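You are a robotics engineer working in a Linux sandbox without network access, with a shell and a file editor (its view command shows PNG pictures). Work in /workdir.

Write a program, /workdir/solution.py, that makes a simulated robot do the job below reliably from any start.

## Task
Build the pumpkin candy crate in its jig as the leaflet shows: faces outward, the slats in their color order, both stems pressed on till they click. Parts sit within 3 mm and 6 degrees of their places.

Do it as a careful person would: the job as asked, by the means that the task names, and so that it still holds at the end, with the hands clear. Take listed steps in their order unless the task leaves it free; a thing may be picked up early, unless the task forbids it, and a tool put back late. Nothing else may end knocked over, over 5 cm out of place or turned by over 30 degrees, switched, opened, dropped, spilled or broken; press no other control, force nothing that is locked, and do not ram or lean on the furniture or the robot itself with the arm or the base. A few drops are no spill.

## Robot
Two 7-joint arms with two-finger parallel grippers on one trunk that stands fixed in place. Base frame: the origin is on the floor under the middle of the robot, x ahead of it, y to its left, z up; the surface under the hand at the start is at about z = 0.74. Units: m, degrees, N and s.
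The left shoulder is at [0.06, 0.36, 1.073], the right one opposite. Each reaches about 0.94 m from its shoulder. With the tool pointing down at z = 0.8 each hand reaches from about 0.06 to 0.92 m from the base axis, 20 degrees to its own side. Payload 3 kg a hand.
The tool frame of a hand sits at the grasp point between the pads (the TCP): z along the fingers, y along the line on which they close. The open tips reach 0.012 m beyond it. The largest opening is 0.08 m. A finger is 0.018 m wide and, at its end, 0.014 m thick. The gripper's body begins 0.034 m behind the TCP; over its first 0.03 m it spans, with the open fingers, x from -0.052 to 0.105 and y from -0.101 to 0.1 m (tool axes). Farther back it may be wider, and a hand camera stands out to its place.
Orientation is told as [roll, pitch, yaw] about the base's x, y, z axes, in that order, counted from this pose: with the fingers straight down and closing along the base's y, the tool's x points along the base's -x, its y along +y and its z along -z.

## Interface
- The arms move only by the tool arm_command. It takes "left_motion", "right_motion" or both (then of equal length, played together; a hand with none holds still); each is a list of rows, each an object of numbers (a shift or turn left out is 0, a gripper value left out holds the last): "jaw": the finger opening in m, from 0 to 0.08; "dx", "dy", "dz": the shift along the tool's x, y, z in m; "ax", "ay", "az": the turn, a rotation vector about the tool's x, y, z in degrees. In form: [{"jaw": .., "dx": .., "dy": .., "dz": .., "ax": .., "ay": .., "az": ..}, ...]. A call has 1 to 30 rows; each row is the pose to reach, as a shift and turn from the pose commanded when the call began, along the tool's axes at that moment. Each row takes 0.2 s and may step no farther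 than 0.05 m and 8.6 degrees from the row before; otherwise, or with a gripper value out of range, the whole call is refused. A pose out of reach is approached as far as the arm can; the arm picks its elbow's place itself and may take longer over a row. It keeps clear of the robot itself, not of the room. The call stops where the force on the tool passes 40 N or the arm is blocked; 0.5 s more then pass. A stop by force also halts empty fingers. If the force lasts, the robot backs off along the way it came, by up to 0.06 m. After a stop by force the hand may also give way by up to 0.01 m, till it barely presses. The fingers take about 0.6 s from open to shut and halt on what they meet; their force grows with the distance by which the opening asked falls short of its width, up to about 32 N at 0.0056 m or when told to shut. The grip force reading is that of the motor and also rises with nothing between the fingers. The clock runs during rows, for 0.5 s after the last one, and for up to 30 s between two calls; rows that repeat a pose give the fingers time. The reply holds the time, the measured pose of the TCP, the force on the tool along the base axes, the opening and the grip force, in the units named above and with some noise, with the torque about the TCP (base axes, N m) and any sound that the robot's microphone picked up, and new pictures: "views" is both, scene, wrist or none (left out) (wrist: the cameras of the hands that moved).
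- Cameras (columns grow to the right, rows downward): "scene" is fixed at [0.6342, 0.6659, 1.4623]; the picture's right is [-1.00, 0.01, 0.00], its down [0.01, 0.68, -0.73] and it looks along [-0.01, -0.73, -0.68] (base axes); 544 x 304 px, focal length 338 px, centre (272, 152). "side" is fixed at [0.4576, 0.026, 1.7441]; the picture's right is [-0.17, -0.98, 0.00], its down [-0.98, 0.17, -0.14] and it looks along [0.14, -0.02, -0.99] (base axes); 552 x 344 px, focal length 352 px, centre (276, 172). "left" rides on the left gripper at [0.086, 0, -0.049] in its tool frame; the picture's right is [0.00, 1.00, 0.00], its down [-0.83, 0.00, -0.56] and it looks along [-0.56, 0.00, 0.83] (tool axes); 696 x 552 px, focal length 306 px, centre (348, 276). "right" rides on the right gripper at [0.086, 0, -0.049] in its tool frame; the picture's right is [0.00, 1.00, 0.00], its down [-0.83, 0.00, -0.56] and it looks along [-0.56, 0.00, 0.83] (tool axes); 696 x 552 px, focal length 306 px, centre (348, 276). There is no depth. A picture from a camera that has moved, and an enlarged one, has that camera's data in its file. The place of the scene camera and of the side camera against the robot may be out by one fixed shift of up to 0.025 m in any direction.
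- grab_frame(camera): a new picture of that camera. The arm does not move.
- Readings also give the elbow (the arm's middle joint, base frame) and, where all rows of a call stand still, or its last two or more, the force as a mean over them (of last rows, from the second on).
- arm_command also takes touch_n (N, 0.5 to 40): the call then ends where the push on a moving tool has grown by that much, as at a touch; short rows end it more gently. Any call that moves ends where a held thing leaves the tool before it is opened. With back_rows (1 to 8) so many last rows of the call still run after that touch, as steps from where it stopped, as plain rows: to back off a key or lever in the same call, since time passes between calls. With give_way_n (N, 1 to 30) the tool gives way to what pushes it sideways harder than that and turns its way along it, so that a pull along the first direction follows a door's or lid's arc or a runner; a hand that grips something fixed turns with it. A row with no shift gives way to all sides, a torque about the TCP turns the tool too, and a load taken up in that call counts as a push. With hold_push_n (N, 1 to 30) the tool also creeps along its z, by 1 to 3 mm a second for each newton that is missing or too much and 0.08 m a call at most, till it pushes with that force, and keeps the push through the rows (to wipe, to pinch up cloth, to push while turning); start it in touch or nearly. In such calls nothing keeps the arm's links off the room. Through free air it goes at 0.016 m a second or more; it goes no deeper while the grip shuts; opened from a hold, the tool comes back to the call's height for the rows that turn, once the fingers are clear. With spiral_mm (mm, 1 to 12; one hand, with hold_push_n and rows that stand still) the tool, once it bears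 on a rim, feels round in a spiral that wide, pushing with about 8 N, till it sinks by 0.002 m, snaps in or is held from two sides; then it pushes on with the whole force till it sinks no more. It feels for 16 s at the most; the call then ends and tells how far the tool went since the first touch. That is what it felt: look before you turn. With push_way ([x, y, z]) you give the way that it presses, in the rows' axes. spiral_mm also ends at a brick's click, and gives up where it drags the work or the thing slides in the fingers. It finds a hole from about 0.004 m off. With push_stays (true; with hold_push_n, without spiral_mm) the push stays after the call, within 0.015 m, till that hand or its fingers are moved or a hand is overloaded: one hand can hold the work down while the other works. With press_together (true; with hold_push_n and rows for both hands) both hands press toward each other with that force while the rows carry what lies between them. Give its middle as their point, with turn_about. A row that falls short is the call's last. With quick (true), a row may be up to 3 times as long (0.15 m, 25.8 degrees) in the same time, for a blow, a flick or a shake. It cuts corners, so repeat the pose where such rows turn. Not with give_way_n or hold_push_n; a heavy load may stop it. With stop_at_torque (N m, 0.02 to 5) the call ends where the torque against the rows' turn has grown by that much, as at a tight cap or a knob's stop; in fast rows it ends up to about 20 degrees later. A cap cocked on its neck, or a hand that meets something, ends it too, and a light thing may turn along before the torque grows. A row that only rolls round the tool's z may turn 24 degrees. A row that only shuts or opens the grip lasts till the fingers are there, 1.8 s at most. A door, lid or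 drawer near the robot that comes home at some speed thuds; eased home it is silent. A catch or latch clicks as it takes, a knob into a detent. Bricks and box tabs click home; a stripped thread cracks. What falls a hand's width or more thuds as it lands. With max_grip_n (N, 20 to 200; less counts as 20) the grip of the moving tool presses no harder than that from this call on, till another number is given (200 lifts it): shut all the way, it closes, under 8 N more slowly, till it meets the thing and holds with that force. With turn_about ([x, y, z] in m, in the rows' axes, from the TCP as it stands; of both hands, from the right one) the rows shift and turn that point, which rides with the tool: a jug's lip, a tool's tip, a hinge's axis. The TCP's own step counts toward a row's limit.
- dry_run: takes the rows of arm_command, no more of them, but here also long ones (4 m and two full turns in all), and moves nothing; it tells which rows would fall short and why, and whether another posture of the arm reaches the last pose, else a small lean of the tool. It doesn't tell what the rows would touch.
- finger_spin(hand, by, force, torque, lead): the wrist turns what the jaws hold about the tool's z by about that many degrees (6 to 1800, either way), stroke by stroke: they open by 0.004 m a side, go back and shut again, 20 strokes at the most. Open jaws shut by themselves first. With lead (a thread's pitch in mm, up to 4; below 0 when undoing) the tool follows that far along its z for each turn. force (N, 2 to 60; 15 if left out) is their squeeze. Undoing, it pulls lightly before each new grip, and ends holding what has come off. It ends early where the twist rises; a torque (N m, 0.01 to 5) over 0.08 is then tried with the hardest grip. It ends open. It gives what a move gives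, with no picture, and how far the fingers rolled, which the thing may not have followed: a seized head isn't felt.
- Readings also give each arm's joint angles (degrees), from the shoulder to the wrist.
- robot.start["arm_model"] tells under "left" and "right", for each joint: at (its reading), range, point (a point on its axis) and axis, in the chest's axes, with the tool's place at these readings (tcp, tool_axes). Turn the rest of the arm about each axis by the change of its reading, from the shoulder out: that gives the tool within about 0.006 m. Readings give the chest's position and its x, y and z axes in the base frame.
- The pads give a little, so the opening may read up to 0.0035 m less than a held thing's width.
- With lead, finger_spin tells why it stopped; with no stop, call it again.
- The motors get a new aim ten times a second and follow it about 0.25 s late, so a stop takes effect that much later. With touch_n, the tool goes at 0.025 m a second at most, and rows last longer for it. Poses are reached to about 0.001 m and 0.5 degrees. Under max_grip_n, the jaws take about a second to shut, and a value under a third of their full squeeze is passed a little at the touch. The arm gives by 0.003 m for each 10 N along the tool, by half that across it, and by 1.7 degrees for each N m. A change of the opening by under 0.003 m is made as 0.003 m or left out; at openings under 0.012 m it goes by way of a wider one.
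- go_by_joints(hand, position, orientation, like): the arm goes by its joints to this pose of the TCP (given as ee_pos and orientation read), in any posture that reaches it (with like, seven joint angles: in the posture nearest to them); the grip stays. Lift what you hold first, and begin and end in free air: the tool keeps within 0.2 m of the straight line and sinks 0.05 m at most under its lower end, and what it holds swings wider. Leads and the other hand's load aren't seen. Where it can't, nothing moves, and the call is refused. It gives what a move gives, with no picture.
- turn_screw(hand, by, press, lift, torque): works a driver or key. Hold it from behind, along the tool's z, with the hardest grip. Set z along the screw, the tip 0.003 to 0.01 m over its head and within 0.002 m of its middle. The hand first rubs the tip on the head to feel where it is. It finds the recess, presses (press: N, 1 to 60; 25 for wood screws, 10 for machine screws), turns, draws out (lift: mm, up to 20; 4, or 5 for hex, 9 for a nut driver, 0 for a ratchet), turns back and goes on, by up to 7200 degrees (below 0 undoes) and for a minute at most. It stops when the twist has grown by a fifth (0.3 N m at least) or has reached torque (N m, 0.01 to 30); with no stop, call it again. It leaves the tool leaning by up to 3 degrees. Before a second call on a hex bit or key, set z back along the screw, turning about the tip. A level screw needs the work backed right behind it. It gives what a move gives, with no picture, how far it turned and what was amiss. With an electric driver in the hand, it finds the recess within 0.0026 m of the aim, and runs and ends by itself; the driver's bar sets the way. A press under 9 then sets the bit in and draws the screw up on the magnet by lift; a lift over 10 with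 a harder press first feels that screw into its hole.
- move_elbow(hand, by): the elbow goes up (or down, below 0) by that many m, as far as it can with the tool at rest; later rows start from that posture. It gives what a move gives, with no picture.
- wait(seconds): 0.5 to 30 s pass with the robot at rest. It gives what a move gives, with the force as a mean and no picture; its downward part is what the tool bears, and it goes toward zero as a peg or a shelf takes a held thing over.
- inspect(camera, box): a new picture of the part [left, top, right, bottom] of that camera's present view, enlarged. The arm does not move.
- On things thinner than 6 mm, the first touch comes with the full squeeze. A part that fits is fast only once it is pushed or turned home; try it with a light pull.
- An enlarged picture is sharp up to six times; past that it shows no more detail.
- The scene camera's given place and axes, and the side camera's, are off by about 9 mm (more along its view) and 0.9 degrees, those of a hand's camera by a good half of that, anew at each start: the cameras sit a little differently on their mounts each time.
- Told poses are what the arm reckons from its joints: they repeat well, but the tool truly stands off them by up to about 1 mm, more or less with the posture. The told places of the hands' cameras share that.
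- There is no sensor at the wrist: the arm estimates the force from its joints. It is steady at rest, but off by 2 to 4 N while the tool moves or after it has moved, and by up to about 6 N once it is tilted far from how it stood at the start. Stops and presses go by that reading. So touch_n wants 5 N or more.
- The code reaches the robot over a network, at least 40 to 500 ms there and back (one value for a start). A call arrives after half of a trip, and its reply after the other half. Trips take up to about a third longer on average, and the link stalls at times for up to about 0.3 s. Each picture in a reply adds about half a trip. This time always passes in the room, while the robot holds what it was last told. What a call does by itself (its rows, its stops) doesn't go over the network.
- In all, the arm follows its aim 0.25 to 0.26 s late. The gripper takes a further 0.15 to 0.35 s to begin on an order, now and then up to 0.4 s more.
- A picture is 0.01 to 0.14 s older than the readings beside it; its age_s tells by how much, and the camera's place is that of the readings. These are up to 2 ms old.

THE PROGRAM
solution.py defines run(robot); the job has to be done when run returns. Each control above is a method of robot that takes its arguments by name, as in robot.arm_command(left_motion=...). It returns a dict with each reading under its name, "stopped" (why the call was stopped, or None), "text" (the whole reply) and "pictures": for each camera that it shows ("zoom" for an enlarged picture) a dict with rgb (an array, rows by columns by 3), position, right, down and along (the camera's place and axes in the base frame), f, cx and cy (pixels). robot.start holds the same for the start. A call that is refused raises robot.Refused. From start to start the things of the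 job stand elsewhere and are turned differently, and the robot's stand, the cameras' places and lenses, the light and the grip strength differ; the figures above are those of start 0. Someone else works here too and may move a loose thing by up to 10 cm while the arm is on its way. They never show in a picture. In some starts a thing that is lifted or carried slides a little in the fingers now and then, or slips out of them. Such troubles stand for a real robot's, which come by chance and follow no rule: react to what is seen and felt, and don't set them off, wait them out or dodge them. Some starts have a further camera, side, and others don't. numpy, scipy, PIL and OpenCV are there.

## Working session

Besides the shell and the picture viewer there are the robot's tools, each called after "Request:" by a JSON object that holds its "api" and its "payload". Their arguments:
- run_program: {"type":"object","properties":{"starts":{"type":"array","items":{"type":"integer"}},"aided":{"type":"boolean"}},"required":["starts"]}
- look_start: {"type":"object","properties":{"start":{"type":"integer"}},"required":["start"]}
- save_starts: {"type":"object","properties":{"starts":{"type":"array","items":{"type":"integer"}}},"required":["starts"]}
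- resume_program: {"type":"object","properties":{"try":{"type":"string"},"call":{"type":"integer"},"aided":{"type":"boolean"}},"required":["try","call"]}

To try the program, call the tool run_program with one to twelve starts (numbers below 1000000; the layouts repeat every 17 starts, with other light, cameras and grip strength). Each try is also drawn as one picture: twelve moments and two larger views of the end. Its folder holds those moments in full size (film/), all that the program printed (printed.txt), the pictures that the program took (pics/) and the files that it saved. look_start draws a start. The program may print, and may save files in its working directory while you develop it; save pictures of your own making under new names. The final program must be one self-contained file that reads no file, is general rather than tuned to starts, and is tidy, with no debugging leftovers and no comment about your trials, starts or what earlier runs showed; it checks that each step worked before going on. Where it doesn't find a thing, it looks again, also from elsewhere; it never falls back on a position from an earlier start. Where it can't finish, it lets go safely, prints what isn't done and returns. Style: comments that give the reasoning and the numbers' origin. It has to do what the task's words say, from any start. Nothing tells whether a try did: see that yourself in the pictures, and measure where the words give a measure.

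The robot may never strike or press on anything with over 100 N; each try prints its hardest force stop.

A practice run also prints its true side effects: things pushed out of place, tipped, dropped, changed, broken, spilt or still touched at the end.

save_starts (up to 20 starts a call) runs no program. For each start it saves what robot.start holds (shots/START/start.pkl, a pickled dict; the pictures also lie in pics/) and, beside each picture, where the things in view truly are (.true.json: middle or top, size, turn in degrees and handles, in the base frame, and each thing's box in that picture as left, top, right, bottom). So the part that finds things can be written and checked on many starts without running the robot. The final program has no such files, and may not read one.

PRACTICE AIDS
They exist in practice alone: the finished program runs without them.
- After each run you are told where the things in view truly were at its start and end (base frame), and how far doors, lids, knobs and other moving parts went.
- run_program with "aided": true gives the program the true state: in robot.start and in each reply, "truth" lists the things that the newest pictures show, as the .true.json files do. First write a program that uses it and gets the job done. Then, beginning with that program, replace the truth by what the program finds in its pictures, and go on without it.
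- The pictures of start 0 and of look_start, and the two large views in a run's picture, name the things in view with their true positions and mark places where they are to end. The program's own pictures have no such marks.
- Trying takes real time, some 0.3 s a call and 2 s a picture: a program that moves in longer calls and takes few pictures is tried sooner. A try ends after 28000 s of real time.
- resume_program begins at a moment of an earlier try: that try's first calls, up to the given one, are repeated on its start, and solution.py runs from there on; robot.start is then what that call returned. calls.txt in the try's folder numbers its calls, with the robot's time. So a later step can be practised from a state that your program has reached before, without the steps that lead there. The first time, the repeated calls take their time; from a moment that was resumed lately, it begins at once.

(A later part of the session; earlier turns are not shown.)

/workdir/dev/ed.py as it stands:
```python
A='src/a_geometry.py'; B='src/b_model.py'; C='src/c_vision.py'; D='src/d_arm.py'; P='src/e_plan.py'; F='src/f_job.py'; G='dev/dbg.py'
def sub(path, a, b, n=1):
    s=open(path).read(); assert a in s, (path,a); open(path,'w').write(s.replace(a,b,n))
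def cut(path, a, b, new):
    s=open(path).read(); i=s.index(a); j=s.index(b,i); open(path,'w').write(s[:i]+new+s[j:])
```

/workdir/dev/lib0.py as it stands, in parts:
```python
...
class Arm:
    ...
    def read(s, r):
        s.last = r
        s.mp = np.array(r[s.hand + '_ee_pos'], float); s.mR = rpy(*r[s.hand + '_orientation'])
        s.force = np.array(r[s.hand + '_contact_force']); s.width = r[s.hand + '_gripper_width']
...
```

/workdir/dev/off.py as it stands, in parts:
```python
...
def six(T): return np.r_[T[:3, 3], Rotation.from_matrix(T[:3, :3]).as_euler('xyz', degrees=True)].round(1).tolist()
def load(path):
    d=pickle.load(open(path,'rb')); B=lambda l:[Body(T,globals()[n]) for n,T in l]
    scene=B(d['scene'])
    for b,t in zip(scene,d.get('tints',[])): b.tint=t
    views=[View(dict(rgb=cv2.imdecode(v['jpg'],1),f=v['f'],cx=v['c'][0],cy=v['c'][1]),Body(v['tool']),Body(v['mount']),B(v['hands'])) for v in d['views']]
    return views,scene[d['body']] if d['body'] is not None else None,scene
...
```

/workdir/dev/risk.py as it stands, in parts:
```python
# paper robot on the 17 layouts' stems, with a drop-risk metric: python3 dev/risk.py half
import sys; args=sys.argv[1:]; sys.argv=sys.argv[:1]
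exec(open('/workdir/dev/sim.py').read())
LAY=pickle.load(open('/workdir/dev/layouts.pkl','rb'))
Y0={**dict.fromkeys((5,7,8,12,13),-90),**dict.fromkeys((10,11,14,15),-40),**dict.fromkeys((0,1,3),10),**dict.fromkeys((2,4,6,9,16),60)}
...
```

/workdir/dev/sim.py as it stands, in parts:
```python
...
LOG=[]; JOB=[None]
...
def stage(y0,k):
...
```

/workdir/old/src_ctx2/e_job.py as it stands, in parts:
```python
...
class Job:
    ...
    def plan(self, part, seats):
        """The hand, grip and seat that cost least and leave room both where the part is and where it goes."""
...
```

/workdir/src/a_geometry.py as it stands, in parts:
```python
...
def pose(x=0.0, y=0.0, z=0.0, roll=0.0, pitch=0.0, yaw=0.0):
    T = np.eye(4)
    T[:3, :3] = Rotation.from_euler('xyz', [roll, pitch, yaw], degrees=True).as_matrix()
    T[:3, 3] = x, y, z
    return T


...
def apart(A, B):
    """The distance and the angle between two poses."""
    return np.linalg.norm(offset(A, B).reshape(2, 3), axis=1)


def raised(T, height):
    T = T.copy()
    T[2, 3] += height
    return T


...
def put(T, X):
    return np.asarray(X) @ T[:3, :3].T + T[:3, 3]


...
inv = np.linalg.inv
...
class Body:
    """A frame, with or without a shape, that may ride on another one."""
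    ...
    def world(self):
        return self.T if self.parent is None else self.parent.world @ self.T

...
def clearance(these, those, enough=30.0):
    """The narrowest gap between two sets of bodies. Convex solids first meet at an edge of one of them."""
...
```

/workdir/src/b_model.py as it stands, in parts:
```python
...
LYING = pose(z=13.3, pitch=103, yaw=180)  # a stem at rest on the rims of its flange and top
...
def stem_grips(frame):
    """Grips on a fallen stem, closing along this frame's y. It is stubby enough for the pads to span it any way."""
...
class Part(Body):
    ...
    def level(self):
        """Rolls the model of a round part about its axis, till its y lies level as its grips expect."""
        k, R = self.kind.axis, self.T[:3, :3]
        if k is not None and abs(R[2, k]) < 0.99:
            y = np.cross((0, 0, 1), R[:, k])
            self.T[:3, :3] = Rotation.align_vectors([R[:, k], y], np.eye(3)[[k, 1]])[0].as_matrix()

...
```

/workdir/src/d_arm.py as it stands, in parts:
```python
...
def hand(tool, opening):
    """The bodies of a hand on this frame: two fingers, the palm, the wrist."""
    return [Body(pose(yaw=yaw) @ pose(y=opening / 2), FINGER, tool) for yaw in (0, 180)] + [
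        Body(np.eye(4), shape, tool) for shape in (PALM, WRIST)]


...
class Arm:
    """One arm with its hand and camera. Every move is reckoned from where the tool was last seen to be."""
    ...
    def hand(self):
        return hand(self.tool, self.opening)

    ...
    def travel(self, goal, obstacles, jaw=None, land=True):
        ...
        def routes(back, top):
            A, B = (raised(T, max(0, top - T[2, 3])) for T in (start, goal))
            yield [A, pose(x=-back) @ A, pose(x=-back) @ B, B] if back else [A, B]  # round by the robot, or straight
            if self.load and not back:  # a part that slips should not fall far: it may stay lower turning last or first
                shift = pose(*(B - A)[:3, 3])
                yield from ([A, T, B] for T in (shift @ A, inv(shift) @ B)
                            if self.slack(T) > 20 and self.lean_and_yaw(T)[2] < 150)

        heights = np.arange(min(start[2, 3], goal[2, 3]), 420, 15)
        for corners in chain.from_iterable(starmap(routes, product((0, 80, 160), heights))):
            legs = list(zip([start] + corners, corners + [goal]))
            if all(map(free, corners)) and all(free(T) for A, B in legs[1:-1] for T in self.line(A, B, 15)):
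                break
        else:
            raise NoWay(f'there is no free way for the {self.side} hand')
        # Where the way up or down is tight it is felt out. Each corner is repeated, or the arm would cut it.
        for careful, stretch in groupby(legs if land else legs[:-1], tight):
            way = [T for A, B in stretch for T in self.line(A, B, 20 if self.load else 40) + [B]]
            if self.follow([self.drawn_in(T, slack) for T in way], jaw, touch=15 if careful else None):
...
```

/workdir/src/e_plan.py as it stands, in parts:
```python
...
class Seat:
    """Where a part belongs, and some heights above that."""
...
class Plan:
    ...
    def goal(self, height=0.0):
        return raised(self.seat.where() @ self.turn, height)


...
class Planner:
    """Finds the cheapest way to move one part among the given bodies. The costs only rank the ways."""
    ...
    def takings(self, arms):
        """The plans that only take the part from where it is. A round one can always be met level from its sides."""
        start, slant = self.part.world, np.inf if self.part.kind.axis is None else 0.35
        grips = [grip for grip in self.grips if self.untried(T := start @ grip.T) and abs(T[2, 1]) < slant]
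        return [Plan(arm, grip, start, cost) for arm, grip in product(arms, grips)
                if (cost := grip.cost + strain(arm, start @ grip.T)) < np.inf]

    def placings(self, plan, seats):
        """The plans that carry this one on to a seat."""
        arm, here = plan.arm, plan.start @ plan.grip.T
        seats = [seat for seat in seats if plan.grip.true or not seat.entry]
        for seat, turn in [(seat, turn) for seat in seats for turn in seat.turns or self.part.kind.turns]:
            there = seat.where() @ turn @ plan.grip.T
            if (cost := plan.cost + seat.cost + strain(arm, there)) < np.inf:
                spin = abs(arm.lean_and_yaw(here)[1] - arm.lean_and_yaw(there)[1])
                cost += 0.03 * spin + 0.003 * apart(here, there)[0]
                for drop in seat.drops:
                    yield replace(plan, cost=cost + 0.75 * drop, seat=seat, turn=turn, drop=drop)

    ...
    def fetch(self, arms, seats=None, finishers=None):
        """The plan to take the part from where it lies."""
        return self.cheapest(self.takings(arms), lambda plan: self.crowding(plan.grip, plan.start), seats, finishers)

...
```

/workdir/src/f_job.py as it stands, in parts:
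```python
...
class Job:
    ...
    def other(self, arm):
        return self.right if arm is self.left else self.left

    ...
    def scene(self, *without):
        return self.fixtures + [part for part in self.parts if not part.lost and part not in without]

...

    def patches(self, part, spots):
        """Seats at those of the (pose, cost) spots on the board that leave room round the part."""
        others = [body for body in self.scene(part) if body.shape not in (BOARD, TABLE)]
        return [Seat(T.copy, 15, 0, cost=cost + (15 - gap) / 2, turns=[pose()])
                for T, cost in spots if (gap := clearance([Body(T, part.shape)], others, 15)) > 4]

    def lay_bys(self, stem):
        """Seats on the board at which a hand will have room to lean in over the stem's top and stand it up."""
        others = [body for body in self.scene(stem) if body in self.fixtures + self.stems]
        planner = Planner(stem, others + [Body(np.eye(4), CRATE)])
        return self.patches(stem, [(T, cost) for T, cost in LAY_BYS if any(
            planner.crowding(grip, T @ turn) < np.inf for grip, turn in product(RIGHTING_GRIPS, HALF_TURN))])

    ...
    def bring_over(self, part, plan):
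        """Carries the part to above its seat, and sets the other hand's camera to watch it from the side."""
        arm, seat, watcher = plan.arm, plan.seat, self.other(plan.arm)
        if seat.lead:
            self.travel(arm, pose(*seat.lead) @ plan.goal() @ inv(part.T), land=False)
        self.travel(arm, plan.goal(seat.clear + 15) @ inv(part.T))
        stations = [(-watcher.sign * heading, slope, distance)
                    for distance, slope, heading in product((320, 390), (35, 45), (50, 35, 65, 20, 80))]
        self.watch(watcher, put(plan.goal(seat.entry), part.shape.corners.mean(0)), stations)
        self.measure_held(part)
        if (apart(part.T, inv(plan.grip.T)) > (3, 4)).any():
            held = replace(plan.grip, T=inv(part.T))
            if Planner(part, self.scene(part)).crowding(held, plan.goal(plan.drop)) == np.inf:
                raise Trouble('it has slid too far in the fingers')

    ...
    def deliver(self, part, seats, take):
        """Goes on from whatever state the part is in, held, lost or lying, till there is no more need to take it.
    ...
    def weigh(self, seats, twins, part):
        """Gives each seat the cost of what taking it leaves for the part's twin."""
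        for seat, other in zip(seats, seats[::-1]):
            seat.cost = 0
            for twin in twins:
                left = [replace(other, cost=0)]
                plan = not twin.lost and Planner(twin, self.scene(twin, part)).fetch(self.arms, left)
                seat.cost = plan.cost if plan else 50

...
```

```bash
cd /workdir && python3 - <<'E'
exec(open('dev/ed.py').read())
sub('dev/risk.py',"total=0\n","total=0\nimport os\nif os.environ.get('V'):\n    class L(list):\n        def append(s,x): print('  ',x,round(time.time()-T0),file=sys.stderr,flush=True); list.append(s,x)\n    LOG=L(); T0=time.time()\n")
import pickle
L=pickle.load(open('dev/layouts.pkl','rb'))
import numpy as np
for k in sorted(L): print(k,[np.round(v).astype(int).tolist() for v in L[k]])
E
(V=1 timeout 200 python3 dev/risk.py 1 1 > /tmp/a.txt 2>&1 &) ; V=1 timeout 200 python3 dev/risk.py 3 5 > /tmp/b.txt 2>&1; cat /tmp/a.txt /tmp/b.txt
```

```text
0 [[-111, -112, -6, -180, 76, 3], [-155, 122, -6, 0, 0, 0]]
1 [[170, -147, -16, 180, 77, -79], [-155, 122, -6, 0, 0, -15]]
2 [[-105, -143, -7, 180, 77, -71], [-155, 122, -6, 0, 0, -148]]
3 [[-89, -66, -6, 180, 77, -80], [-155, -122, -6, 0, 0, -1]]
4 [[1, -148, -7, 180, 77, -127], [-183, 114, -7, 180, 77, -60]]
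5 [[-76, -142, -6, -180, 76, -125], [-155, 122, -6, 0, 0, 0]]
6 [[-155, 122, -6, 0, 0, 0], [-27, -348, -16, 180, 77, -173]]
7 [[-155, 122, -6, 0, 0, 15], [-229, -218, -15, 180, 76, 73]]
8 [[-192, -78, -6, -180, 76, -172], [-155, 122, -6, 0, 0, 0]]
9 [[-103, -123, -7, -180, 77, -66], [-155, 122, -6, 0, 0, 0]]
10 [[-116, -150, -6, -180, 77, -106], [-155, 122, -6, 0, 0, 0]]
11 [[-180, 101, -7, -180, 77, -96], [96, -146, -7, -180, 77, -98]]
12 [[-155, 122, -6, 0, 0, 0], [-193, -125, -7, 180, 77, 14]]
13 [[-155, 122, -6, 0, 0, -119], [-187, -145, -7, -180, 77, -89]]
14 [[-155, 122, -6, 0, 0, 0], [-82, -335, -6, -180, 77, -118]]
15 [[-155, 122, -6, 0, 0, 0], [-138, -135, -5, -180, 73, 133]]
16 [[-155, 122, -6, 0, 0, 0], [86, -132, -7, 180, 77, 56]]
   pickl39 46
   lay 47
   (-66,236 h115 e0 r4) 48
   pickl26 54
   lay 55
   (-66,235 h15 e0 r0) 55
   pickl25 56
   ins 57
   (-0,86 h149 e0 r5) 58
   pickr23 59
   ins 59
   (0,-87 h149 e87 r9) 60
3 R19 60s l39>(-66,236 h115 e0 r4) l26>(-66,235 h15 e0 r0) l25>(-0,86 h149 e0 r5) r23>(0,-87 h149 e87 r9)
   pickr28 67
   lay 67
   (-113,-83 h85 e0 r3) 68
   pickl25 72
   ins 72
   (-0,86 h149 e0 r7) 73
   pickr23 75
   ins 75
   (0,-87 h149 e72 r8) 76
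5 R18 16s r28>(-113,-83 h85 e0 r3) l25>(-0,86 h149 e0 r7) r23>(0,-87 h149 e72 r8)
total 37
```

```bash
cd /workdir && sleep 100; cat /tmp/a.txt; cat > /tmp/t1.py <<'E'
import sys; sys.argv=sys.argv[:1]
exec(open('/workdir/dev/sim.py').read())
LAY=pickle.load(open('/workdir/dev/layouts.pkl','rb'))
j,_,_=stage(10,0)
for s,v in zip(j.stems,LAY[1]): s.T=pose(*v); s.level()
s=j.stems[0]
t=time.time(); lb=j.lay_bys(s); print('laybys',len(lb),time.time()-t, sorted({tuple(np.round(put(x.where(),s.middle)[:2]/10)) for x in lb}))
for daring in (False,True):
  for gap in (7,3.5):
    t=time.time(); pl=Planner(s,j.scene(s),gap,daring); tk=pl.takings(j.arms); print(daring,gap,len(pl.grips),len(tk),time.time()-t)
    p=pl.fetch(j.arms); print('  any',p and (p.arm.side,round(p.grip.width),round(p.cost,1),np.round(six(s.T@p.grip.T))),time.time()-t)
    p=pl.fetch(j.arms,lb); print('  lay',p and (p.arm.side,round(p.grip.width),round(p.cost,1)),time.time()-t,flush=True)
E
timeout 400 python3 /tmp/t1.py
```

```text
   push49 109
   !no hand can get at it 175
laybys 9 0.5706536769866943 [(np.float64(-19.0), np.float64(-8.0)), (np.float64(-19.0), np.float64(8.0)), (np.float64(-11.0), np.float64(-8.0))]
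False 7 1924 0 0.19150352478027344
  any None 0.3095824718475342
  lay None 0.4318728446960449
False 3.5 1924 0 0.18645167350769043
  any None 0.299938440322876
  lay None 0.41685986518859863
True 7 2660 16 0.2851428985595703
  any None 0.5211870670318604
  lay None 0.7742810249328613
True 3.5 2660 16 0.2737696170806885
  any None 0.5001559257507324
  lay None 0.7590134143829346
```

```bash
cd /workdir && diff -r old/src_ctx7b src | cut -c1-200; cat dev/off.py
```

```text
diff -r old/src_ctx7b/a_geometry.py src/a_geometry.py
13c13
< from itertools import groupby, islice, product
---
> from itertools import chain, groupby, islice, product, starmap
diff -r old/src_ctx7b/b_model.py src/b_model.py
83a84,86
>     if slant < 1:  # by the flange alone, where something stands beside the rest
>         flange = put(inv(frame), (0, 0, 1.5))[0]
>         found += grips(width, [(k * flange, 5.5, 1 + k) for k in (0.8, 1.4)], range(-30, 31, 15), frame, False)
124a128
> RIGHTING_GRIPS = grips(25, [(-6, 17, 0)], (-58, -66))
126c130
<               + grips(25, [(-6, 17, 0)], (-58, -66)) + stem_grips(inv(LYING) @ pose(-10, 0, 11)))
---
>               + RIGHTING_GRIPS + stem_grips(inv(LYING) @ pose(-10, 0, 11)))
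diff -r old/src_ctx7b/d_arm.py src/d_arm.py
111a112,121
>     def pinch(self, least):
>         """Shuts the fingers in their smallest steps of 3 mm, on something that is at least so wide.
> 
>         Shut at once, they would shoot a badly met cone off the table.
>         """
>         for opening in np.arange(self.opening - 3.3, least - 4, -3.3):
>             self.set_jaws(opening)
>             if self.opening > opening + 1.5:
>                 return self.set_jaws(0)
> 
151,154c161,170
<         for back, top in product((0, 80, 160), np.arange(min(start[2, 3], goal[2, 3]), 420, 15)):
<             corners = [raised(T, max(0, top - T[2, 3])) for T in (start, goal)]
<             if back:  # a way round, nearer to the robot
<                 corners[1:1] = [pose(x=-back) @ T for T in corners]
---
>         def routes(back, top):
>             A, B = (raised(T, max(0, top - T[2, 3])) for T in (start, goal))
>             yield [A, pose(x=-back) @ A, pose(x=-back) @ B, B] if back else [A, B]  # round by the robot, or straight
>             if self.load and not back:  # a part that slips should not fall far: it may stay lower turning last or first
>                 shift = pose(*(B - A)[:3, 3])
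>                 yield from ([A, T, B] for T in (shift @ A, inv(shift) @ B)
>                             if self.slack(T) > 20 and self.lean_and_yaw(T)[2] < 150)
> 
>         heights = np.arange(min(start[2, 3], goal[2, 3]), 420, 15)
>         for corners in chain.from_iterable(starmap(routes, product((0, 80, 160), heights))):
diff -r old/src_ctx7b/e_plan.py src/e_plan.py
75c75,76
<     def __init__(self, part, bodies, gap=Grip.gap, skews=(0,)):
---
>     def __init__(self, part, bodies, gap=Grip.gap, daring=False):
>         """If daring, it takes a plate with the hand rolled off its faces, or a stem even from end to end."""
76a78
>         skews = (-45, -30, -15, 15, 30, 45) if daring and part.kind.axis is None else (0,)
82c84,86
<                 self.grips += [replace(g, cost=g.cost + 1 + abs(roll) / 4, true=False) for g in stem_grips(frame)]
---
>                 # From the flange's rim to the top's is 33. A wider grip bears on the peg's tip, which may glance off.
>                 self.grips += [replace(grip, cost=grip.cost + 1 + abs(roll) / 4, true=False)
>                                for grip in stem_grips(frame) if daring or grip.width < 33.5]
84c88
<             grip.gap = gap
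---
>             grip.gap = 12 if grip.skew else gap
diff -r old/src_ctx7b/f_job.py src/f_job.py
10,12c10,14
< # Free spots before the jig for a stem, which is best laid with its top toward the robot.
< LAY_BYS = [(pose(x, y, BOARD_Z, yaw=yaw) @ pose(10) @ LYING, abs(yaw) / 5)
<            for (x, y), yaw in product(((-112, -80), (-112, 80), (-190, -85), (-190, 85)), range(-90, 91, 30))]
---
> # Free spots for a stem: on the emptied rack, between the rails, and before the jig. It is best laid with its top
> # toward the robot, and far from the table's front edge.
> LAY_BYS = [(pose(x, y, z, yaw=yaw) @ pose(10) @ LYING, abs(yaw) / 15 - x / 10)
>            for x, y, z in [(-65, -232, -2), (-65, 235, BOARD_Z), *product((-112, -190), (-83, 83), [BOARD_Z])]
>            for yaw in range(-90, 91, 30)]
346c348,352
<         if there:
---
>         # A stem that is met at a slant turns between the pads, to as little as its girth of 22. The pads give by 3.5.
>         least = (22 if part in self.stems else grip.width) - 4
>         if there and part in self.stems:
>             arm.pinch(least)
>         elif there:
348,349c354
<         # A stem that is met at a slant turns between the pads, to as little as its girth.
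<         if not there or not min(grip.width, 22 if part in self.stems else np.inf) - 4 < arm.opening < grip.width + 4:
---
>         if not there or not least < arm.opening < grip.width + 4:
393a399,405
>     def lay_bys(self, stem):
>         """Seats on the board at which a hand will have room to lean in over the stem's top and stand it up."""
>         others = [body for body in self.scene(stem) if body in self.fixtures + self.stems]
>         planner = Planner(stem, others + [Body(np.eye(4), CRATE)])
>         return self.patches(stem, [(T, cost) for T, cost in LAY_BYS if any(
>             planner.crowding(grip, T @ turn) < np.inf for grip, turn in product(RIGHTING_GRIPS, HALF_TURN))])
> 
400c412
<         plan = (part in self.stems and planner.place(arm, self.patches(part, LAY_BYS))
---
>         plan = (part in self.stems and planner.place(arm, self.lay_bys(part))
500c512
<             onward = ({'seats': self.patches(part, LAY_BYS)} if part in self.stems
---
>             onward = ({'seats': self.lay_bys(part)} if part in self.stems
503,504c515
<             if part.kind.axis is None:  # it may lean too far for the hand to lean with it
<                 yield Planner(part, self.scene(part), 12, (-45, -30, -15, 15, 30, 45)).fetch(self.arms)
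---
>             yield Planner(part, self.scene(part), 3.5, daring=True).fetch(self.arms)
518c529
<         now, later = (Planner(stem, bodies).fetch(self.arms, self.patches(stem, LAY_BYS))
---
>         now, later = (Planner(stem, bodies).fetch(self.arms, self.lay_bys(stem))
import sys,glob,pickle,time
exec(''.join(open(f).read() for f in sorted(glob.glob('/workdir/src/*.py'))))
np.set_printoptions(precision=2, suppress=True, linewidth=200)
def six(T): return np.r_[T[:3, 3], Rotation.from_matrix(T[:3, :3]).as_euler('xyz', degrees=True)].round(1).tolist()
def load(path):
    d=pickle.load(open(path,'rb')); B=lambda l:[Body(T,globals()[n]) for n,T in l]
    scene=B(d['scene'])
    for b,t in zip(scene,d.get('tints',[])): b.tint=t
    views=[View(dict(rgb=cv2.imdecode(v['jpg'],1),f=v['f'],cx=v['c'][0],cy=v['c'][1]),Body(v['tool']),Body(v['mount']),B(v['hands'])) for v in d['views']]
    return views,scene[d['body']] if d['body'] is not None else None,scene
def draw(view, bodies, scene, k=1):
    im = cv2.resize(view.rgb,None,fx=k,fy=k,interpolation=cv2.INTER_CUBIC)
    for b in bodies:
        X, uv, n, w = view.outline(b, scene)
        for (u, v), q in zip((uv+.5)*k-.5, w):
            cv2.circle(im, (int(u * 16), int(v * 16)), 10, (0, 255, 255) if q == 1 else (255, 0, 255), -1, cv2.LINE_AA, 4)
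    return im
def rect(view,T,xr,yr,ppm=4,grid=10,gain=1.0):
    a=np.arange(xr[0]*ppm,xr[1]*ppm)/ppm; b=np.arange(yr[1]*ppm,yr[0]*ppm,-1)/ppm
    X=np.stack(np.broadcast_arrays(a[None,:],b[:,None],0.),-1)
    im=np.clip(sample(view.rgb.astype(np.float32),view.pixels(X,T))*gain,0,255).astype(np.uint8).copy()
    for g in range(-400,400,grid):
        u=int((g-xr[0])*ppm); v=int((yr[1]-g)*ppm)
        if 0<=u<im.shape[1]: im[::4,u]=(0,255,255); cv2.putText(im,str(g),(u+2,10),0,.35,(255,255,0))
        if 0<=v<im.shape[0]: im[v,::4]=(0,255,255); cv2.putText(im,str(g),(1,v-2),0,.35,(255,255,0))
    return im
def save(im,p='/tmp/a.png'): cv2.imwrite(p,im[...,::-1])
class Fake:
    class Refused(Exception): pass
    def __init__(s,n=0): s.start=pickle.load(open(f'/workdir/shots/{n}/start.pkl','rb'))
    def dry_run(s,**k): return {}
def fakejob(y0=10):
    j=Job(Fake()); j.stand.T=pose(-1,-y0); return j
```

```bash
cd /workdir && python3 - <<'E'
exec(open('dev/ed.py').read())
sub(P,"""                self.grips += [replace(grip, cost=grip.cost + 1 + abs(roll) / 4, true=False)
                               for grip in stem_grips(frame) if daring or grip.width < 33.5]
""","""                self.grips += [replace(grip, cost=grip.cost + 1 + abs(roll) / 4 + 15 * (grip.width > 33.5), true=False)
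                               for grip in stem_grips(frame) if daring or grip.width < 33.5]
""")
sub(F,"now, later = (Planner(stem, bodies).fetch(self.arms, self.lay_bys(stem))","now, later = (Planner(stem, bodies, daring=True).fetch(self.arms, self.lay_bys(stem))")
cut(F,"    def patches(self, part, spots):","    def lay_bys(",'''    def patches(self, part, spots):
        """Seats at those of the (pose, cost) spots where nothing stands up close to the part."""
        tops = {body: put(body.world, body.shape.corners)[:, 2].max() for body in self.scene(part)}
        seats = []
        for T, cost in spots:
            ground = put(T, part.shape.corners)[:, 2].min()
            gap = clearance([Body(T, part.shape)], [body for body in tops if tops[body] > ground + 1], 15)
            if gap > 4:
                seats.append(Seat(T.copy, 15, 0, cost=cost + (15 - gap) / 2, turns=[pose()]))
        return seats

''')
E
(timeout 560 python3 dev/risk.py 0 > /tmp/r0.txt 2>&1 &) ; timeout 560 python3 dev/risk.py 1 > /tmp/r1.txt 2>&1; sleep 5; cat /tmp/r0.txt /tmp/r1.txt
```

```text
0 R16 6s l26>(0,-87 h149 e0 r6) l23>(0,86 h149 e87 r9)
2 R15 16s r28>(-66,-232 h30 e0 r0) l26>(0,-87 h149 e0 r5) l23>(-0,86 h149 e87 r9)
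4 R12 41s r32>(-66,-231 h60 e0 r1) r25>(0,-86 h149 e0 r6) l33>(-66,235 h25 e25 r1) l25>(-0,86 h149 e0 r5)
6 R13 42s l23>(0,86 h149 e31 r8) r39>(-66,-233 h28 e0 r0) r25>(0,-86 h149 e0 r6)
8 R20 17s l26>(-66,235 h85 e85 r7) l25>(-0,86 h149 e0 r5) r23>(0,-87 h149 e72 r8)
10 R18 17s r31>(-66,-232 h91 e0 r3) r25>(0,-86 h149 e0 r6) l23>(0,86 h149 e87 r9)
12 R16 7s r23>(0,-87 h149 e72 r8) l25>(-0,86 h149 e57 r7)
14 R14 35s l23>(0,86 h149 e31 r8) r26>(-66,-232 h31 e0 r0) r25>(0,-86 h149 e0 r6)
1 R31 13s r39>(-190,-82 h66 e66 r8) r25>(0,-86 h149 e72 r14) l23>(0,86 h149 e87 r9)
3 R17 29s l39>(-113,84 h16 e0 r0) r25>(0,-86 h149 e0 r9) l23>(0,86 h149 e72 r8)
5 R14 40s r32>(-66,-231 h61 e0 r1) r25>(0,-86 h149 e0 r6) l23>(0,86 h149 e31 r8)
7 R22 14s r23>(0,-87 h149 e72 r8) r26>(-66,-232 h28 e25 r5) r25>(0,86 h149 e0 r9)
9 R18 16s r29>(-66,-232 h105 e0 r3) l26>(0,-87 h149 e0 r5) l23>(0,86 h149 e87 r9)
11 R24 35s l32>(-66,235 h55 e55 r6) r25>(0,-86 h149 e0 r9) r26>(-66,-232 h30 e0 r0) r25>(0,86 h149 e0 r9)
13 R18 17s r23>(-0,-87 h149 e72 r8) r26>(-66,-232 h30 e30 r1) r25>(0,86 h149 e0 r9)
15 R14 16s l23>(0,86 h149 e31 r8) r33>(-66,-232 h47 e0 r1) r25>(0,-86 h149 e0 r6)
total 159
```

```bash
cd /workdir && cat /tmp/r0.txt | tail -2; cat > /tmp/t2.py <<'E'
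import sys; sys.argv=sys.argv[:1]
exec(open('/workdir/dev/sim.py').read())
NAMES={id(v):k for k,v in globals().items() if isinstance(v,Shape)}
_t=Arm.travel
def travel(a,goal,obs,jaw=None,land=True):
    if a.load:
        for nm,T in (('start',a.tool.world),('goal',raised(goal,max(0,a.tool.world[2,3]-goal[2,3])))):
            g=Body(T); mv=hand(g,a.opening)+[Body(a.load.T,a.load.shape,g)]
            print('  ',nm,six(T),[(NAMES[id(m.shape)],NAMES[id(o.shape)],round(c)) for m in mv for o in obs if (c:=clearance([m],[o],12))<12])
    _t(a,goal,obs,jaw,land)
    if a.load: print('   end',six(a.tool.world))
Arm.travel=travel
for y0 in (-90,-40,10,60):
  for yaw in (0,-15):
    j,part,seats=stage(y0,11); part.T=pose(-155,122,-6,yaw=yaw); j.stems[1].T=pose(-65,-232,-2)@pose(10)@LYING
    print(y0,yaw); j.deliver(part,seats[:1],j.take_for_seat)
E
timeout 400 python3 /tmp/t2.py | cut -c1-200
```

```text
12 R16 7s r23>(0,-87 h149 e72 r8) l25>(-0,86 h149 e57 r7)
14 R14 35s l23>(0,86 h149 e31 r8) r26>(-66,-232 h31 e0 r0) r25>(0,-86 h149 e0 r6)
-90 0
   start [-155.0, 122.0, 40.0, 180.0, 10.0, 180.0] []
   goal [-110.0, 131.5, 40.0, 180.0, 10.0, 180.0] []
   end [-110.0, 131.5, 36.0, 180.0, 10.0, 180.0]
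   start [-110.0, 131.5, 36.0, 180.0, 10.0, 180.0] []
   goal [0.0, 86.5, 158.0, 180.0, 10.0, 180.0] []
   end [0.0, 86.5, 158.0, 180.0, 10.0, 180.0]
-90 -15
   start [-155.0, 122.0, 40.0, -180.0, 10.0, 165.0] []
   goal [-110.0, 131.5, 40.0, 180.0, 10.0, 180.0] []
   end [-110.0, 131.5, 36.0, 180.0, 10.0, 180.0]
   start [-110.0, 131.5, 36.0, 180.0, 10.0, 180.0] []
   goal [0.0, 86.5, 158.0, 180.0, 10.0, 180.0] []
   end [0.0, 86.5, 158.0, 180.0, 10.0, 180.0]
-40 0
   start [-155.0, 122.0, 40.0, 180.0, 0.0, 30.0] []
   goal [-110.0, 131.5, 40.0, 180.0, 0.0, 30.0] [('FINGER', 'END', 12), ('PALM', 'END', -10), ('PALM', 'SLAT', -3)]
   end [-110.0, 131.5, 96.0, 180.0, 0.0, 30.0]
   start [-110.0, 131.5, 96.0, 180.0, 0.0, 30.0] []
   goal [-0.0, 86.5, 158.0, 180.0, 0.0, 30.0] []
   end [-0.0, 86.5, 158.0, 180.0, 0.0, 30.0]
-40 -15
   start [-155.0, 122.0, 40.0, -180.0, 0.0, -165.0] []
   goal [-110.0, 131.5, 40.0, -180.0, 0.0, -150.0] [('FINGER', 'END', 12), ('PALM', 'END', -10), ('PALM', 'SLAT', -3)]
   end [-110.0, 131.5, 96.0, -180.0, 0.0, -150.0]
   start [-110.0, 131.5, 96.0, -180.0, 0.0, -150.0] []
   goal [-0.0, 86.5, 158.0, -180.0, 0.0, -150.0] []
   end [-0.0, 86.5, 158.0, -180.0, 0.0, -150.0]
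10 0
   start [-155.0, 122.0, 40.0, 180.0, 0.0, 30.0] []
   goal [-110.0, 131.5, 40.0, 180.0, 0.0, 30.0] [('FINGER', 'END', 12), ('PALM', 'END', -10), ('PALM', 'SLAT', -3)]
   end [-110.0, 131.5, 96.0, 180.0, 0.0, 30.0]
   start [-110.0, 131.5, 96.0, 180.0, 0.0, 30.0] []
   goal [-0.0, 86.5, 158.0, 180.0, 0.0, 30.0] []
   end [-0.0, 86.5, 158.0, 180.0, 0.0, 30.0]
10 -15
   start [-155.0, 122.0, 40.0, 180.0, 0.0, 165.0] []
   goal [-110.0, 131.5, 40.0, 180.0, 0.0, 180.0] []
   end [-110.0, 131.5, 36.0, 180.0, 0.0, 180.0]
   start [-110.0, 131.5, 36.0, 180.0, 0.0, 180.0] []
   goal [-0.0, 86.5, 158.0, 180.0, 0.0, 180.0] []
   end [-0.0, 86.5, 158.0, 180.0, 0.0, 180.0]
60 0
   start [-155.0, 122.0, 40.0, 180.0, 0.0, 30.0] []
   goal [-110.0, 131.5, 40.0, 180.0, 0.0, 30.0] [('FINGER', 'END', 12), ('PALM', 'END', -10), ('PALM', 'SLAT', -3)]
   end [-110.0, 131.5, 96.0, 180.0, 0.0, 30.0]
   start [-110.0, 131.5, 96.0, 180.0, 0.0, 30.0] []
   goal [-0.0, 86.5, 158.0, 180.0, 0.0, 30.0] []
   end [-0.0, 86.5, 158.0, 180.0, 0.0, 30.0]
60 -15
   start [-155.0, 122.0, 40.0, 180.0, 0.0, -165.0] []
   goal [-110.0, 131.5, 40.0, -180.0, 0.0, -150.0] [('FINGER', 'END', 12), ('PALM', 'END', -10), ('PALM', 'SLAT', -3)]
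   end [-110.0, 131.5, 96.0, -180.0, 0.0, -150.0]
   start [-110.0, 131.5, 96.0, -180.0, 0.0, -150.0] []
   goal [-0.0, 86.5, 158.0, -180.0, 0.0, -150.0] []
   end [-0.0, 86.5, 158.0, -180.0, 0.0, -150.0]
```

```bash
cd /workdir && tail -2 /tmp/r0.txt; pkill -f risk.py; cp -r src /tmp/src_routes; python3 - <<'E'
exec(open('dev/ed.py').read())
sub(F,"""        if seat.lead:
            self.travel(arm, pose(*seat.lead) @ plan.goal() @ inv(part.T), land=False)
""","""        if seat.lead and (shift := put(plan.goal(), part.middle) + seat.lead - part.centre)[0] > 0:
            self.travel(arm, pose(*shift) @ arm.tool.world, land=False)
""")
sub(P,"""                cost += 0.03 * spin + 0.003 * apart(here, there)[0]
""","""                cost += 0.03 * spin + 0.003 * apart(here, there)[0] + abs(there[0, 1])  # best with the palm along y
""")
sub(F,"seat.cost = plan.cost if plan else 50","seat.cost = (plan.cost if plan else 50) + (0 if twin.lost else apart(twin.world, other.where())[0] / 30)")
# drop the route variants again
s=open('old/src_ctx7b/d_arm.py').read()
old=s[s.index("        for back, top in product((0, 80, 160)"):s.index("            legs = list(zip(")]
cut(D,"        def routes(back, top):","            legs = list(zip(",old)
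sub(A,"from itertools import chain, groupby, islice, product, starmap","from itertools import groupby, islice, product")
E
(timeout 560 python3 dev/risk.py 0 > /tmp/r0.txt 2>&1 &) ; timeout 560 python3 dev/risk.py 1 > /tmp/r1.txt 2>&1; sleep 45; cat /tmp/r0.txt /tmp/r1.txt
```

```text
16 R13 22s l23>(0,86 h149 e31 r8) r28>(-66,-232 h30 e0 r0) l26>(0,-87 h149 e0 r5)
total 137
0 R18 8s l26>(0,-87 h161 e0 r10) l23>(0,86 h149 e31 r8)
2 R16 15s r28>(-66,-232 h30 e0 r0) l26>(0,-87 h149 e0 r8) l23>(-0,86 h149 e31 r8)
4 R22 38s r32>(-66,-231 h90 e0 r2) r25>(0,-86 h149 e0 r8) l33>(-66,235 h70 e70 r4) l25>(-0,86 h149 e0 r8)
6 R15 37s l23>(0,86 h149 e31 r8) r39>(-66,-233 h28 e0 r0) r26>(0,-87 h149 e0 r8)
8 R24 15s l26>(-66,235 h85 e85 r7) l26>(0,-87 h165 e0 r10) l23>(0,86 h149 e31 r8)
10 R18 14s r31>(-66,-232 h91 e0 r3) r25>(0,-86 h149 e0 r8) l23>(0,86 h149 e31 r8)
12 R17 5s l23>(0,86 h149 e31 r8) l25>(0,-87 h149 e27 r9)
14 R15 33s l23>(0,86 h149 e31 r8) r26>(-66,-232 h31 e0 r0) r25>(0,-86 h149 e0 r8)
16 R16 27s l23>(0,86 h149 e31 r8) r28>(-66,-232 h30 e0 r0) l26>(0,-87 h149 e0 r8)
total 160
1 R30 12s r39>(-190,-82 h66 e66 r8) r25>(0,-86 h149 e117 r13) l23>(0,86 h149 e57 r8)
3 R17 25s l39>(-113,84 h16 e0 r0) r25>REACH REACH REACH REACH REACH REACH REACH (0,86 h149 e0 r9) r23>(0,-87 h149 e31 r8)
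5 R18 36s r32>(-66,-231 h91 e0 r2) r25>(0,-86 h149 e0 r8) l23>(0,86 h149 e31 r8)
7 R20 11s l23>(0,86 h149 e57 r8) r26>(-66,-232 h28 e25 r5) r25>(0,-86 h149 e0 r8)
9 R19 15s r29>(-66,-232 h105 e0 r3) l26>(0,-87 h149 e0 r8) l23>(0,86 h149 e31 r8)
11 R21 31s l32>(-66,235 h70 e70 r4) r25>(0,86 h149 e0 r8) r26>(-66,-232 h45 e0 r1) r25>(0,-86 h149 e0 r8)
13 R20 14s l23>(-0,86 h149 e31 r8) r26>(-66,-232 h75 e75 r5) r25>(0,-86 h149 e0 r8)
15 R18 17s l23>(0,86 h149 e31 r8) r33>(-66,-232 h77 e0 r3) r25>(0,-86 h149 e0 r8)
total 163
```

```bash
cd /workdir && cp /tmp/src_routes/d_arm.py /tmp/src_routes/a_geometry.py src/; python3 - <<'E'
exec(open('dev/ed.py').read())
sub(F,"""        if seat.lead and (shift := put(plan.goal(), part.middle) + seat.lead - part.centre)[0] > 0:
            self.travel(arm, pose(*shift) @ arm.tool.world, land=False)
""","""        if seat.lead:
            self.travel(arm, pose(*seat.lead) @ plan.goal() @ inv(part.T), land=False)
""")
E
(timeout 560 python3 dev/risk.py 0 > /tmp/r0.txt 2>&1 &) ; timeout 560 python3 dev/risk.py 1 > /tmp/r1.txt 2>&1; sleep 45; cat /tmp/r0.txt /tmp/r1.txt
```

```text
0 R14 6s l26>(0,-87 h149 e0 r6) l23>(0,86 h149 e31 r8)
2 R13 15s r28>(-66,-232 h30 e0 r0) l26>(0,-87 h149 e0 r5) l23>(-0,86 h149 e31 r8)
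4 R12 41s r32>(-66,-231 h60 e0 r1) r25>(0,-86 h149 e0 r6) l33>(-66,235 h25 e25 r1) l25>(-0,86 h149 e0 r5)
6 R13 45s l23>(0,86 h149 e31 r8) r39>(-66,-233 h28 e0 r0) r26>(0,-87 h149 e0 r5)
8 R24 19s l26>(-66,235 h85 e85 r7) l26>(0,-87 h149 e0 r9) l23>(0,86 h149 e31 r8)
10 R16 16s r31>(-66,-232 h91 e0 r3) r25>(0,-86 h149 e0 r6) l23>(0,86 h149 e31 r8)
12 R17 6s l23>(0,86 h149 e31 r8) l25>(0,-87 h149 e57 r10)
14 R14 40s l23>(0,86 h149 e31 r8) r26>(-66,-232 h31 e0 r0) r25>(0,-86 h149 e0 r6)
16 R13 26s l23>(0,86 h149 e31 r8) r28>(-66,-232 h30 e0 r0) l26>(0,-87 h149 e0 r5)
total 136
1 R29 12s r39>(-190,-82 h66 e66 r8) r25>(0,-86 h149 e72 r14) l23>(0,86 h149 e31 r8)
3 R15 26s l39>(-113,84 h16 e0 r0) r25>(0,86 h149 e0 r8) r23>(0,-87 h149 e31 r8)
5 R14 42s r32>(-66,-231 h61 e0 r1) r25>(0,-86 h149 e0 r6) l23>(0,86 h149 e31 r8)
7 R18 16s l23>(0,86 h149 e31 r8) r26>(-66,-232 h28 e25 r5) r25>(0,-86 h149 e0 r6)
9 R16 19s r29>(-66,-232 h105 e0 r3) l26>(0,-87 h149 e0 r5) l23>(0,86 h149 e31 r8)
11 R17 34s l32>(-66,235 h55 e55 r6) r25>(0,86 h149 e0 r6) r26>(-66,-232 h30 e0 r0) r25>(0,-86 h149 e0 r6)
13 R14 16s l23>(-0,86 h149 e31 r8) r26>(-66,-232 h30 e30 r1) r25>(0,-86 h149 e0 r6)
15 R14 18s l23>(0,86 h149 e31 r8) r33>(-66,-232 h47 e0 r1) r25>(0,-86 h149 e0 r6)
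total 139
```

```bash
cd /workdir && (timeout 570 python3 dev/sim.py stem 0 12 > /tmp/s0.txt 2>&1 &) ; timeout 570 python3 dev/sim.py stem 12 24 > /tmp/s1.txt 2>&1; cut -c1-170 /tmp/s0.txt /tmp/s1.txt
```

```text
ok   stem 0 y0=60 k=12 [-132, -91, -7, -180, 77, -68] 15s pickr26 lay pickl26 ins
ok   stem 1 y0=-40 k=12 [-4, -135, -8, 0, 63, -64] 11s pickr31 lay pickr25 ins
ok   stem 2 y0=60 k=11 [-157, 0, -7, -180, 77, -145] 16s pickr26 lay pickl26 ins
ok   stem 3 y0=60 k=11 [-108, 98, -7, 180, 77, 33] 15s pickr27 lay pickl26 ins
ok   stem 4 y0=10 k=12 [-168, -87, -7, 180, 77, -47] 15s pickr30 lay pickr25 ins
ok   stem 5 y0=10 k=12 [2, -137, -7, -180, 77, 156] 22s pickr37 lay pickr25 ins
ok   stem 6 y0=-40 k=12 [-273, -101, -16, -180, 77, -118] 2s pickr25 ins
ok   stem 7 y0=60 k=12 [-42, -118, 4, 180, 43, 97] 13s pickr26 lay pickl26 ins
ok   stem 8 y0=10 k=11 [-150, 158, -7, 180, 76, 28] 14s pickl33 lay pickl25 ins
ok   stem 9 y0=-40 k=12 [-239, -66, -16, 180, 77, -103] 15s pickr33 lay pickr25 ins
ok   stem 10 y0=60 k=12 [-220, -74, -11, 180, 87, -174] 2s pickr26 ins
ok   stem 11 y0=-90 k=11 [-94, 138, -7, -180, 77, -8] 39s pickl34 lay pickl26 ins
ok   stem 12 y0=10 k=11 [-155, 55, 7, -180, 79, -18] 2s pickr25 ins
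ok   stem 13 y0=60 k=12 [-115, -108, -7, 180, 77, -174] 14s pickr26 lay pickl26 ins
ok   stem 14 y0=-90 k=12 [-228, -226, -16, 0, 85, 55] 10s pickr30 lay pickr25 ins
ok   stem 15 y0=60 k=12 [-125, -133, -7, 180, 77, -155] 24s pickr26 lay pickl26 ins
ok   stem 16 y0=10 k=12 [-98, -48, -7, 0, 87, 50] 53s pickl34 lay pickl32 lay pickl26 ins
ok   stem 17 y0=10 k=12 [-200, -131, -7, 180, 77, 76] 3s pickl26 ins
ok   stem 18 y0=60 k=11 [-116, 135, -7, 180, 77, 170] 14s pickl26 lay pickl26 ins
ok   stem 19 y0=10 k=11 [-60, 118, -11, 0, 43, -28] 31s pickr33 lay pickl25 ins
ok   stem 20 y0=60 k=11 [-54, 128, -8, 0, 68, -15] 28s pickl30 lay pickl25 ins
ok   stem 21 y0=-40 k=12 [-190, -18, -7, 180, 77, -134] 15s pickl26 lay pickl26 ins
ok   stem 22 y0=60 k=11 [-211, 91, -8, -180, 79, 176] 13s pickr26 lay pickl26 ins
ok   stem 23 y0=-90 k=12 [-102, -199, 11, -180, 77, -126] 8s pickr26 lay pickr25 ins
```

```bash
cd /workdir && cat dev/dbg.py | cut -c1-220; cat dev/build.sh dev/brief.sh; ls runs | tail -5
```

```text
# ======== practice only ========
import time, pickle, traceback, warnings
warnings.filterwarnings('ignore', 'Gimbal')
_run, _fit, _support = run, fit, support
_n = [0]; _J = [None]; _t0 = time.process_time()
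np.set_printoptions(precision=2, suppress=True, linewidth=200)
def _log(*a): print(f'[{time.process_time() - _t0:5.0f}]', *a)
def _draw(view, bodies, scene):
    im = view.rgb.copy()
    for b in bodies:
        X, uv, n, w = view.outline(b, scene)
        for (u, v), k in zip(uv, w):
            cv2.circle(im, (int(u * 16), int(v * 16)), 10, (0, 255, 255) if k == 1 else (255, 0, 255), -1, cv2.LINE_AA, 4)
    return im
def _show(views, body, s):
    _n[0] += 1
    j = _J[0]; scene = j.scene()
    ims = [_draw(v, [body] + [b for b in j.landmarks() if b is not body], scene) for v in views[:4]]
    cv2.imwrite(f'v{_n[0]:03d}.jpg', np.hstack([cv2.resize(i, (696, 552)) for i in ims])[..., ::-1], [1, 88])
    _dump(f'v{_n[0]:03d}.pkl', views, body, scene)
    _log(f'  v{_n[0]:03d} sup {s:.2f}', getattr(body, 'name', ''), _six(body.world), 'bias', *[offset(np.eye(4), v.tool.T)[:3].round(1) for v in views[:2]])
def _name(b): return next(k for k, v in globals().items() if v is b.shape)
def _dump(path, views, body, scene):
    pickle.dump(dict(views=[dict(jpg=cv2.imencode('.jpg', v.rgb, [1, 97])[1], f=v.f, c=v.centre + .5, tool=v.tool.world, mount=v.mount.T, hands=[(_name(b), b.world) for b in v.hands]) for v in views],
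                     scene=[(_name(b), b.world) for b in scene], tints=[b.tint for b in scene], body=scene.index(body) if body in scene else None), open(path, 'wb'))
def _six(T): return np.r_[T[:3, 3], Rotation.from_matrix(T[:3, :3]).as_euler('xyz', degrees=True)].round(1).tolist()
def _wrap(cls, name, after=None, before=None):
    f = getattr(cls, name, None)
    if f is None: return
    def g(self, *a, **k):
        if before: before(self, *a, **k)
        r = f(self, *a, **k)
        if after: after(self, r, *a, **k)
        return r
    setattr(cls, name, g)
def _truth(j, name):
    r = j.robot.grab_frame(camera='scene')
    return [(put(j.stand.T, np.array(t['centre']) * 1000 - AHEAD).round(0).tolist(), t['yaw'], t['tilt']) for t in r.get('truth', []) if name in t['name']]
_wrap(Job, '__init__', lambda j, r, robot: _J.__setitem__(0, j))
_wrap(Arm, 'note', lambda a, r, reply: setattr(a, 'force', np.array(reply.get(a.side + '_mean force', reply[a.side + '_contact_force']))))
def _cal(j, views):
    _log('kit', _six(pose(*AHEAD) @ inv(j.stand.T)), 'mounts', *[offset(MOUNT, a.mount.T) for a in j.arms], len(views), 'views; ends', [round(e.T[0, 0]) for e in j.ends])
    for k in range(0, len(views), 4): _show(views[k:k + 4], j.floor, support(views[k:k + 4], j.floor, j.scene()))
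_wrap(Job, 'calibrate', _cal)
_wrap(Job, 'sort_slats', lambda j, r, v: _log('slats', [int(s.T[0, 3]) for s in j.slats]))
_wrap(Job, 'settle', lambda j, r, part, views, play: _show(views, part, r))
_P = [None]
def _plan(j, part, p, tag='PLAN'):
    _P[0] = p
    g = p.goal(p.drop) @ p.grip.T if p.seat else p.start @ p.grip.T
    _log(f'call {_calls[0]}', tag, part.name, p.arm.side, 'cost', round(p.cost - (p.seat.cost if p.seat else 0), 1), 'drop', p.drop, 'w', round(p.grip.width), 'grip', _six(p.grip.T @ DOWN), 'from', _six(p.start @ p.grip.
_wrap(Job, 'pick', before=_plan)
_wrap(Job, 'hand_over', before=lambda j, part, p: _plan(j, part, p, 'HANDOVER'))
_wrap(Job, 'insert', before=lambda j, part, p: _plan(j, part, p, 'insert'))
_wrap(Job, 'push', before=lambda j, part, arm, T, s: _log(f'call {_calls[0]} PLAN PUSH', arm.side, _six(T @ DOWN), s[:3, 3].round().tolist()))
_wrap(Job, 'regroup', lambda j, r: _log('  regroup', _six(pose(*AHEAD) @ inv(j.stand.T))))
_wrap(Job, 'set_down', lambda j, r, arm: _log(f'call {_calls[0]} LAY', _six(arm.tool.world @ DOWN)))
def _held(j, r, part, *a):
    plan = _P[0]
    if not plan.seat: return
    _log('    off seat', offset(np.eye(4), pose(*-plan.goal()[:3, 3]) @ part.world @ inv(plan.goal()) @ pose(*plan.goal()[:3, 3])).round(1), 'in hand', offset(np.eye(4), part.T @ plan.grip.T).round(1), 'w', round(plan.ar
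_wrap(Job, 'measure_held', _held)
_wrap(Job, 'find', before=lambda j, part, *a, **k: _log(f'call {_calls[0]} FIND', part.name), after=lambda j, r, part, *a, **k: _log('  found', _six(part.world), 'axis', part.world[:3, 2]))
_wrap(Job, 'survey', lambda j, r: (_n.__setitem__(0, _n[0] + 1), _dump(f'v{_n[0]:03d}.pkl', r, None, j.scene()), _log(f'  survey v{_n[0]:03d}')))
_wrap(Job, 'close_ups', lambda j, r, t, size: _log('  close-ups of', t.round(), len(r)))
def _rev(j):
    f = j.close_ups
    def g(t, size):
        views = f(t, size); del j.close_ups
        _show(views, j.floor, 0)
        _log('REVIEW', [(p.name[:3], sum(len(v.outline(p, j.scene())[0]) for v in views), round(support(views, p, j.scene()), 2)) for p in j.placed])
        return views
    j.close_ups = g
_wrap(Job, 'review', before=_rev)
_wrap(Job, 'press', before=lambda j, part: _log(f'call {_calls[0]} PRESS'))
_wrap(Arm, 'follow', lambda a, r, *x, **k: r and _log('   touch', a.side, a.force))
_calls = [0]
# drop bench: in aided tries only, the jaws open once somewhere on a part's first carry
BENCH = {}
_follow, _brng, _dropped = Arm.follow, [None], []
_due = {}
def _bench_pick(j, p, plan):
    if 'truth' not in j.robot.start: return
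    if _brng[0] is None: _brng[0] = np.random.default_rng(int(1e4 * sum(np.abs(j.robot.start['left_ee_pos']))) + BENCH.get('seed', 0))
    _due.clear()
    if _dropped.count(id(p)) < BENCH.get('again_' + p.kind.name, 1):
        _dropped.append(id(p))
        if _brng[0].random() < BENCH.get(p.name.replace(' ', '_'), BENCH.get(p.kind.name, 0)): _due[id(p)] = int(_brng[0].uniform(*BENCH.get('rows', (6, 24))))
_wrap(Job, 'pick', before=_bench_pick)
def _bench_follow(a, poses, jaw=None, touch=None):
    p = a.load
    if p and id(p) in _due and not touch and jaw is None:
        k = _due[id(p)]; _due[id(p)] -= len(poses)
        if k <= len(poses):
            del _due[id(p)]
            if k > 3: _follow(a, poses[:k - 3])
            m = a.rows(a.tool.world, (poses[max(0, k - 3):k + 1] + [poses[min(k, len(poses) - 1)]] * 8)[:8])
            for r in m[a.side + '_motion'][1:]: r['jaw'] = min(.08, a.grip.width / 1000 + .03)
            a.note(a.robot.arm_command(**m)); a.note(a.robot.wait(seconds=1))
            _log(f'call {_calls[0]} BENCH DROP', p.name, 'at', _six(p.world), k, len(poses))
            p.lost = True; a.unload(); a.set_jaws(a.grip.opening)
            _log('   BENCH truth', _truth(_J[0], p.name.split()[0]))
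            raise Trouble('it slipped from the fingers')
    return _follow(a, poses, jaw, touch)
Arm.follow = _bench_follow
def _found(j, r, part, *a, **k):
    if 'truth' in j.robot.start:
        c = put(part.world, (part.shape.low + part.shape.high) / 2)
        t = _truth(j, part.name.split()[0])
        _log('  found centre', c.round(), 'truth', sorted(t, key=lambda t: np.linalg.norm(t[0] - c))[:1])
_wrap(Job, 'find', _found)
class _Robot:
    def __init__(s, r): s._r = r
    def __getattr__(s, k):
        v = getattr(s._r, k)
        if k in ('arm_command', 'inspect', 'grab_frame', 'dry_run', 'wait', 'go_by_joints', 'move_elbow'):
            def g(**kw):
                _calls[0] += 1
                r = v(**kw)
                if k == 'dry_run':
                    for key in r:
                        if 'fall short' in key: _log('   dry', key[:5], r[key][:170])
                elif r.get('stopped') and 'as was asked' not in r['stopped']: _log('   STOP', r['stopped'][:120])
                if k in ('arm_command', 'go_by_joints', 'move_elbow'):
                    side = kw.get('hand') or ('left' if 'left_motion' in kw else 'right')
                    if k == 'go_by_joints': _log('      J', _calls[0], side, np.round(r[side + '_joint angles']).astype(int).tolist(), 'elbow', r[side + '_elbow'], 'at', r[side + '_ee_pos'], r[side + '_orientation'])
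                if _calls[0] > BENCH.get('stop', 1e9): raise RuntimeError('enough')
                if r.get('heard'): _log('   HEARD', r['heard'])
                return r
            return g
        return v
_deliver = Job.deliver
def _bench_deliver(j, part, seats, take):
    try: return _deliver(j, part, seats, take)
    except Trouble:
        if 'truth' not in j.robot.start or part in j.ends + j.slats[:4] or j.holder(part): raise
        _log('BENCH gives up on', part.name, _truth(j, part.name.split()[0])); j.park(*j.arms); j.placed[part] = seats[0] if seats else None; part.shape = Shape(box(1,1,1))
Job.deliver = _bench_deliver
_Tinit = Trouble.__init__
def _tr(self, *a):
    _Tinit(self, *a); _log(f'call {_calls[0]} TROUBLE', *a)
Trouble.__init__ = _tr
def run(robot):
    import sys, io
    out = sys.stdout; sys.stdout = buf = io.StringIO()
    try:
        _run(_Robot(robot))
    except Exception:
        traceback.print_exc(file=buf)
    finally:
        sys.stdout = out
    text = buf.getvalue(); open('log.txt', 'w').write(text)
    keep = [l[8:].replace('TROUBLE ', '').replace('call ', '')[:44] for l in text.splitlines() if 'TROUBLE' in l and 'slipped' not in l or 'Error' in l or 'STOP' in l and 'left the' not in l]
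    print('placed', len(_J[0].placed), 'calls', _calls[0], 'cpu', round(time.process_time() - _t0), 'drops', text.count('BENCH DROP'), '+', text.count('left the tool'), 'gave up', text.count('could not be put'), '|', ' |
#!/bin/bash
# build.sh [final]
cd /workdir
if [ "$1" = final ]; then cat src/*.py > solution.py; else cat src/*.py dev/dbg.py > solution.py; fi
python3 -c "import solution" && wc -l solution.py
#!/bin/bash
# brief.sh run_dir [cols] : the main events of a log
grep -E "PLAN|insert|FIND|found|TROUBLE|STOP|HEARD|PRESS|touch|Error|File|HAND|LAY|BENCH" /workdir/runs/$1/log.txt | cut -c9- | sed -E 's/([0-9])\.[0-9]+/\1/g; s/-0([],])/0\1/g; s/, /,/g; s/  +/ /g; s/^call //' | cut -c1-${2:-170}
030_start82
030_start83
031_start79
032_start78
033_start79
```

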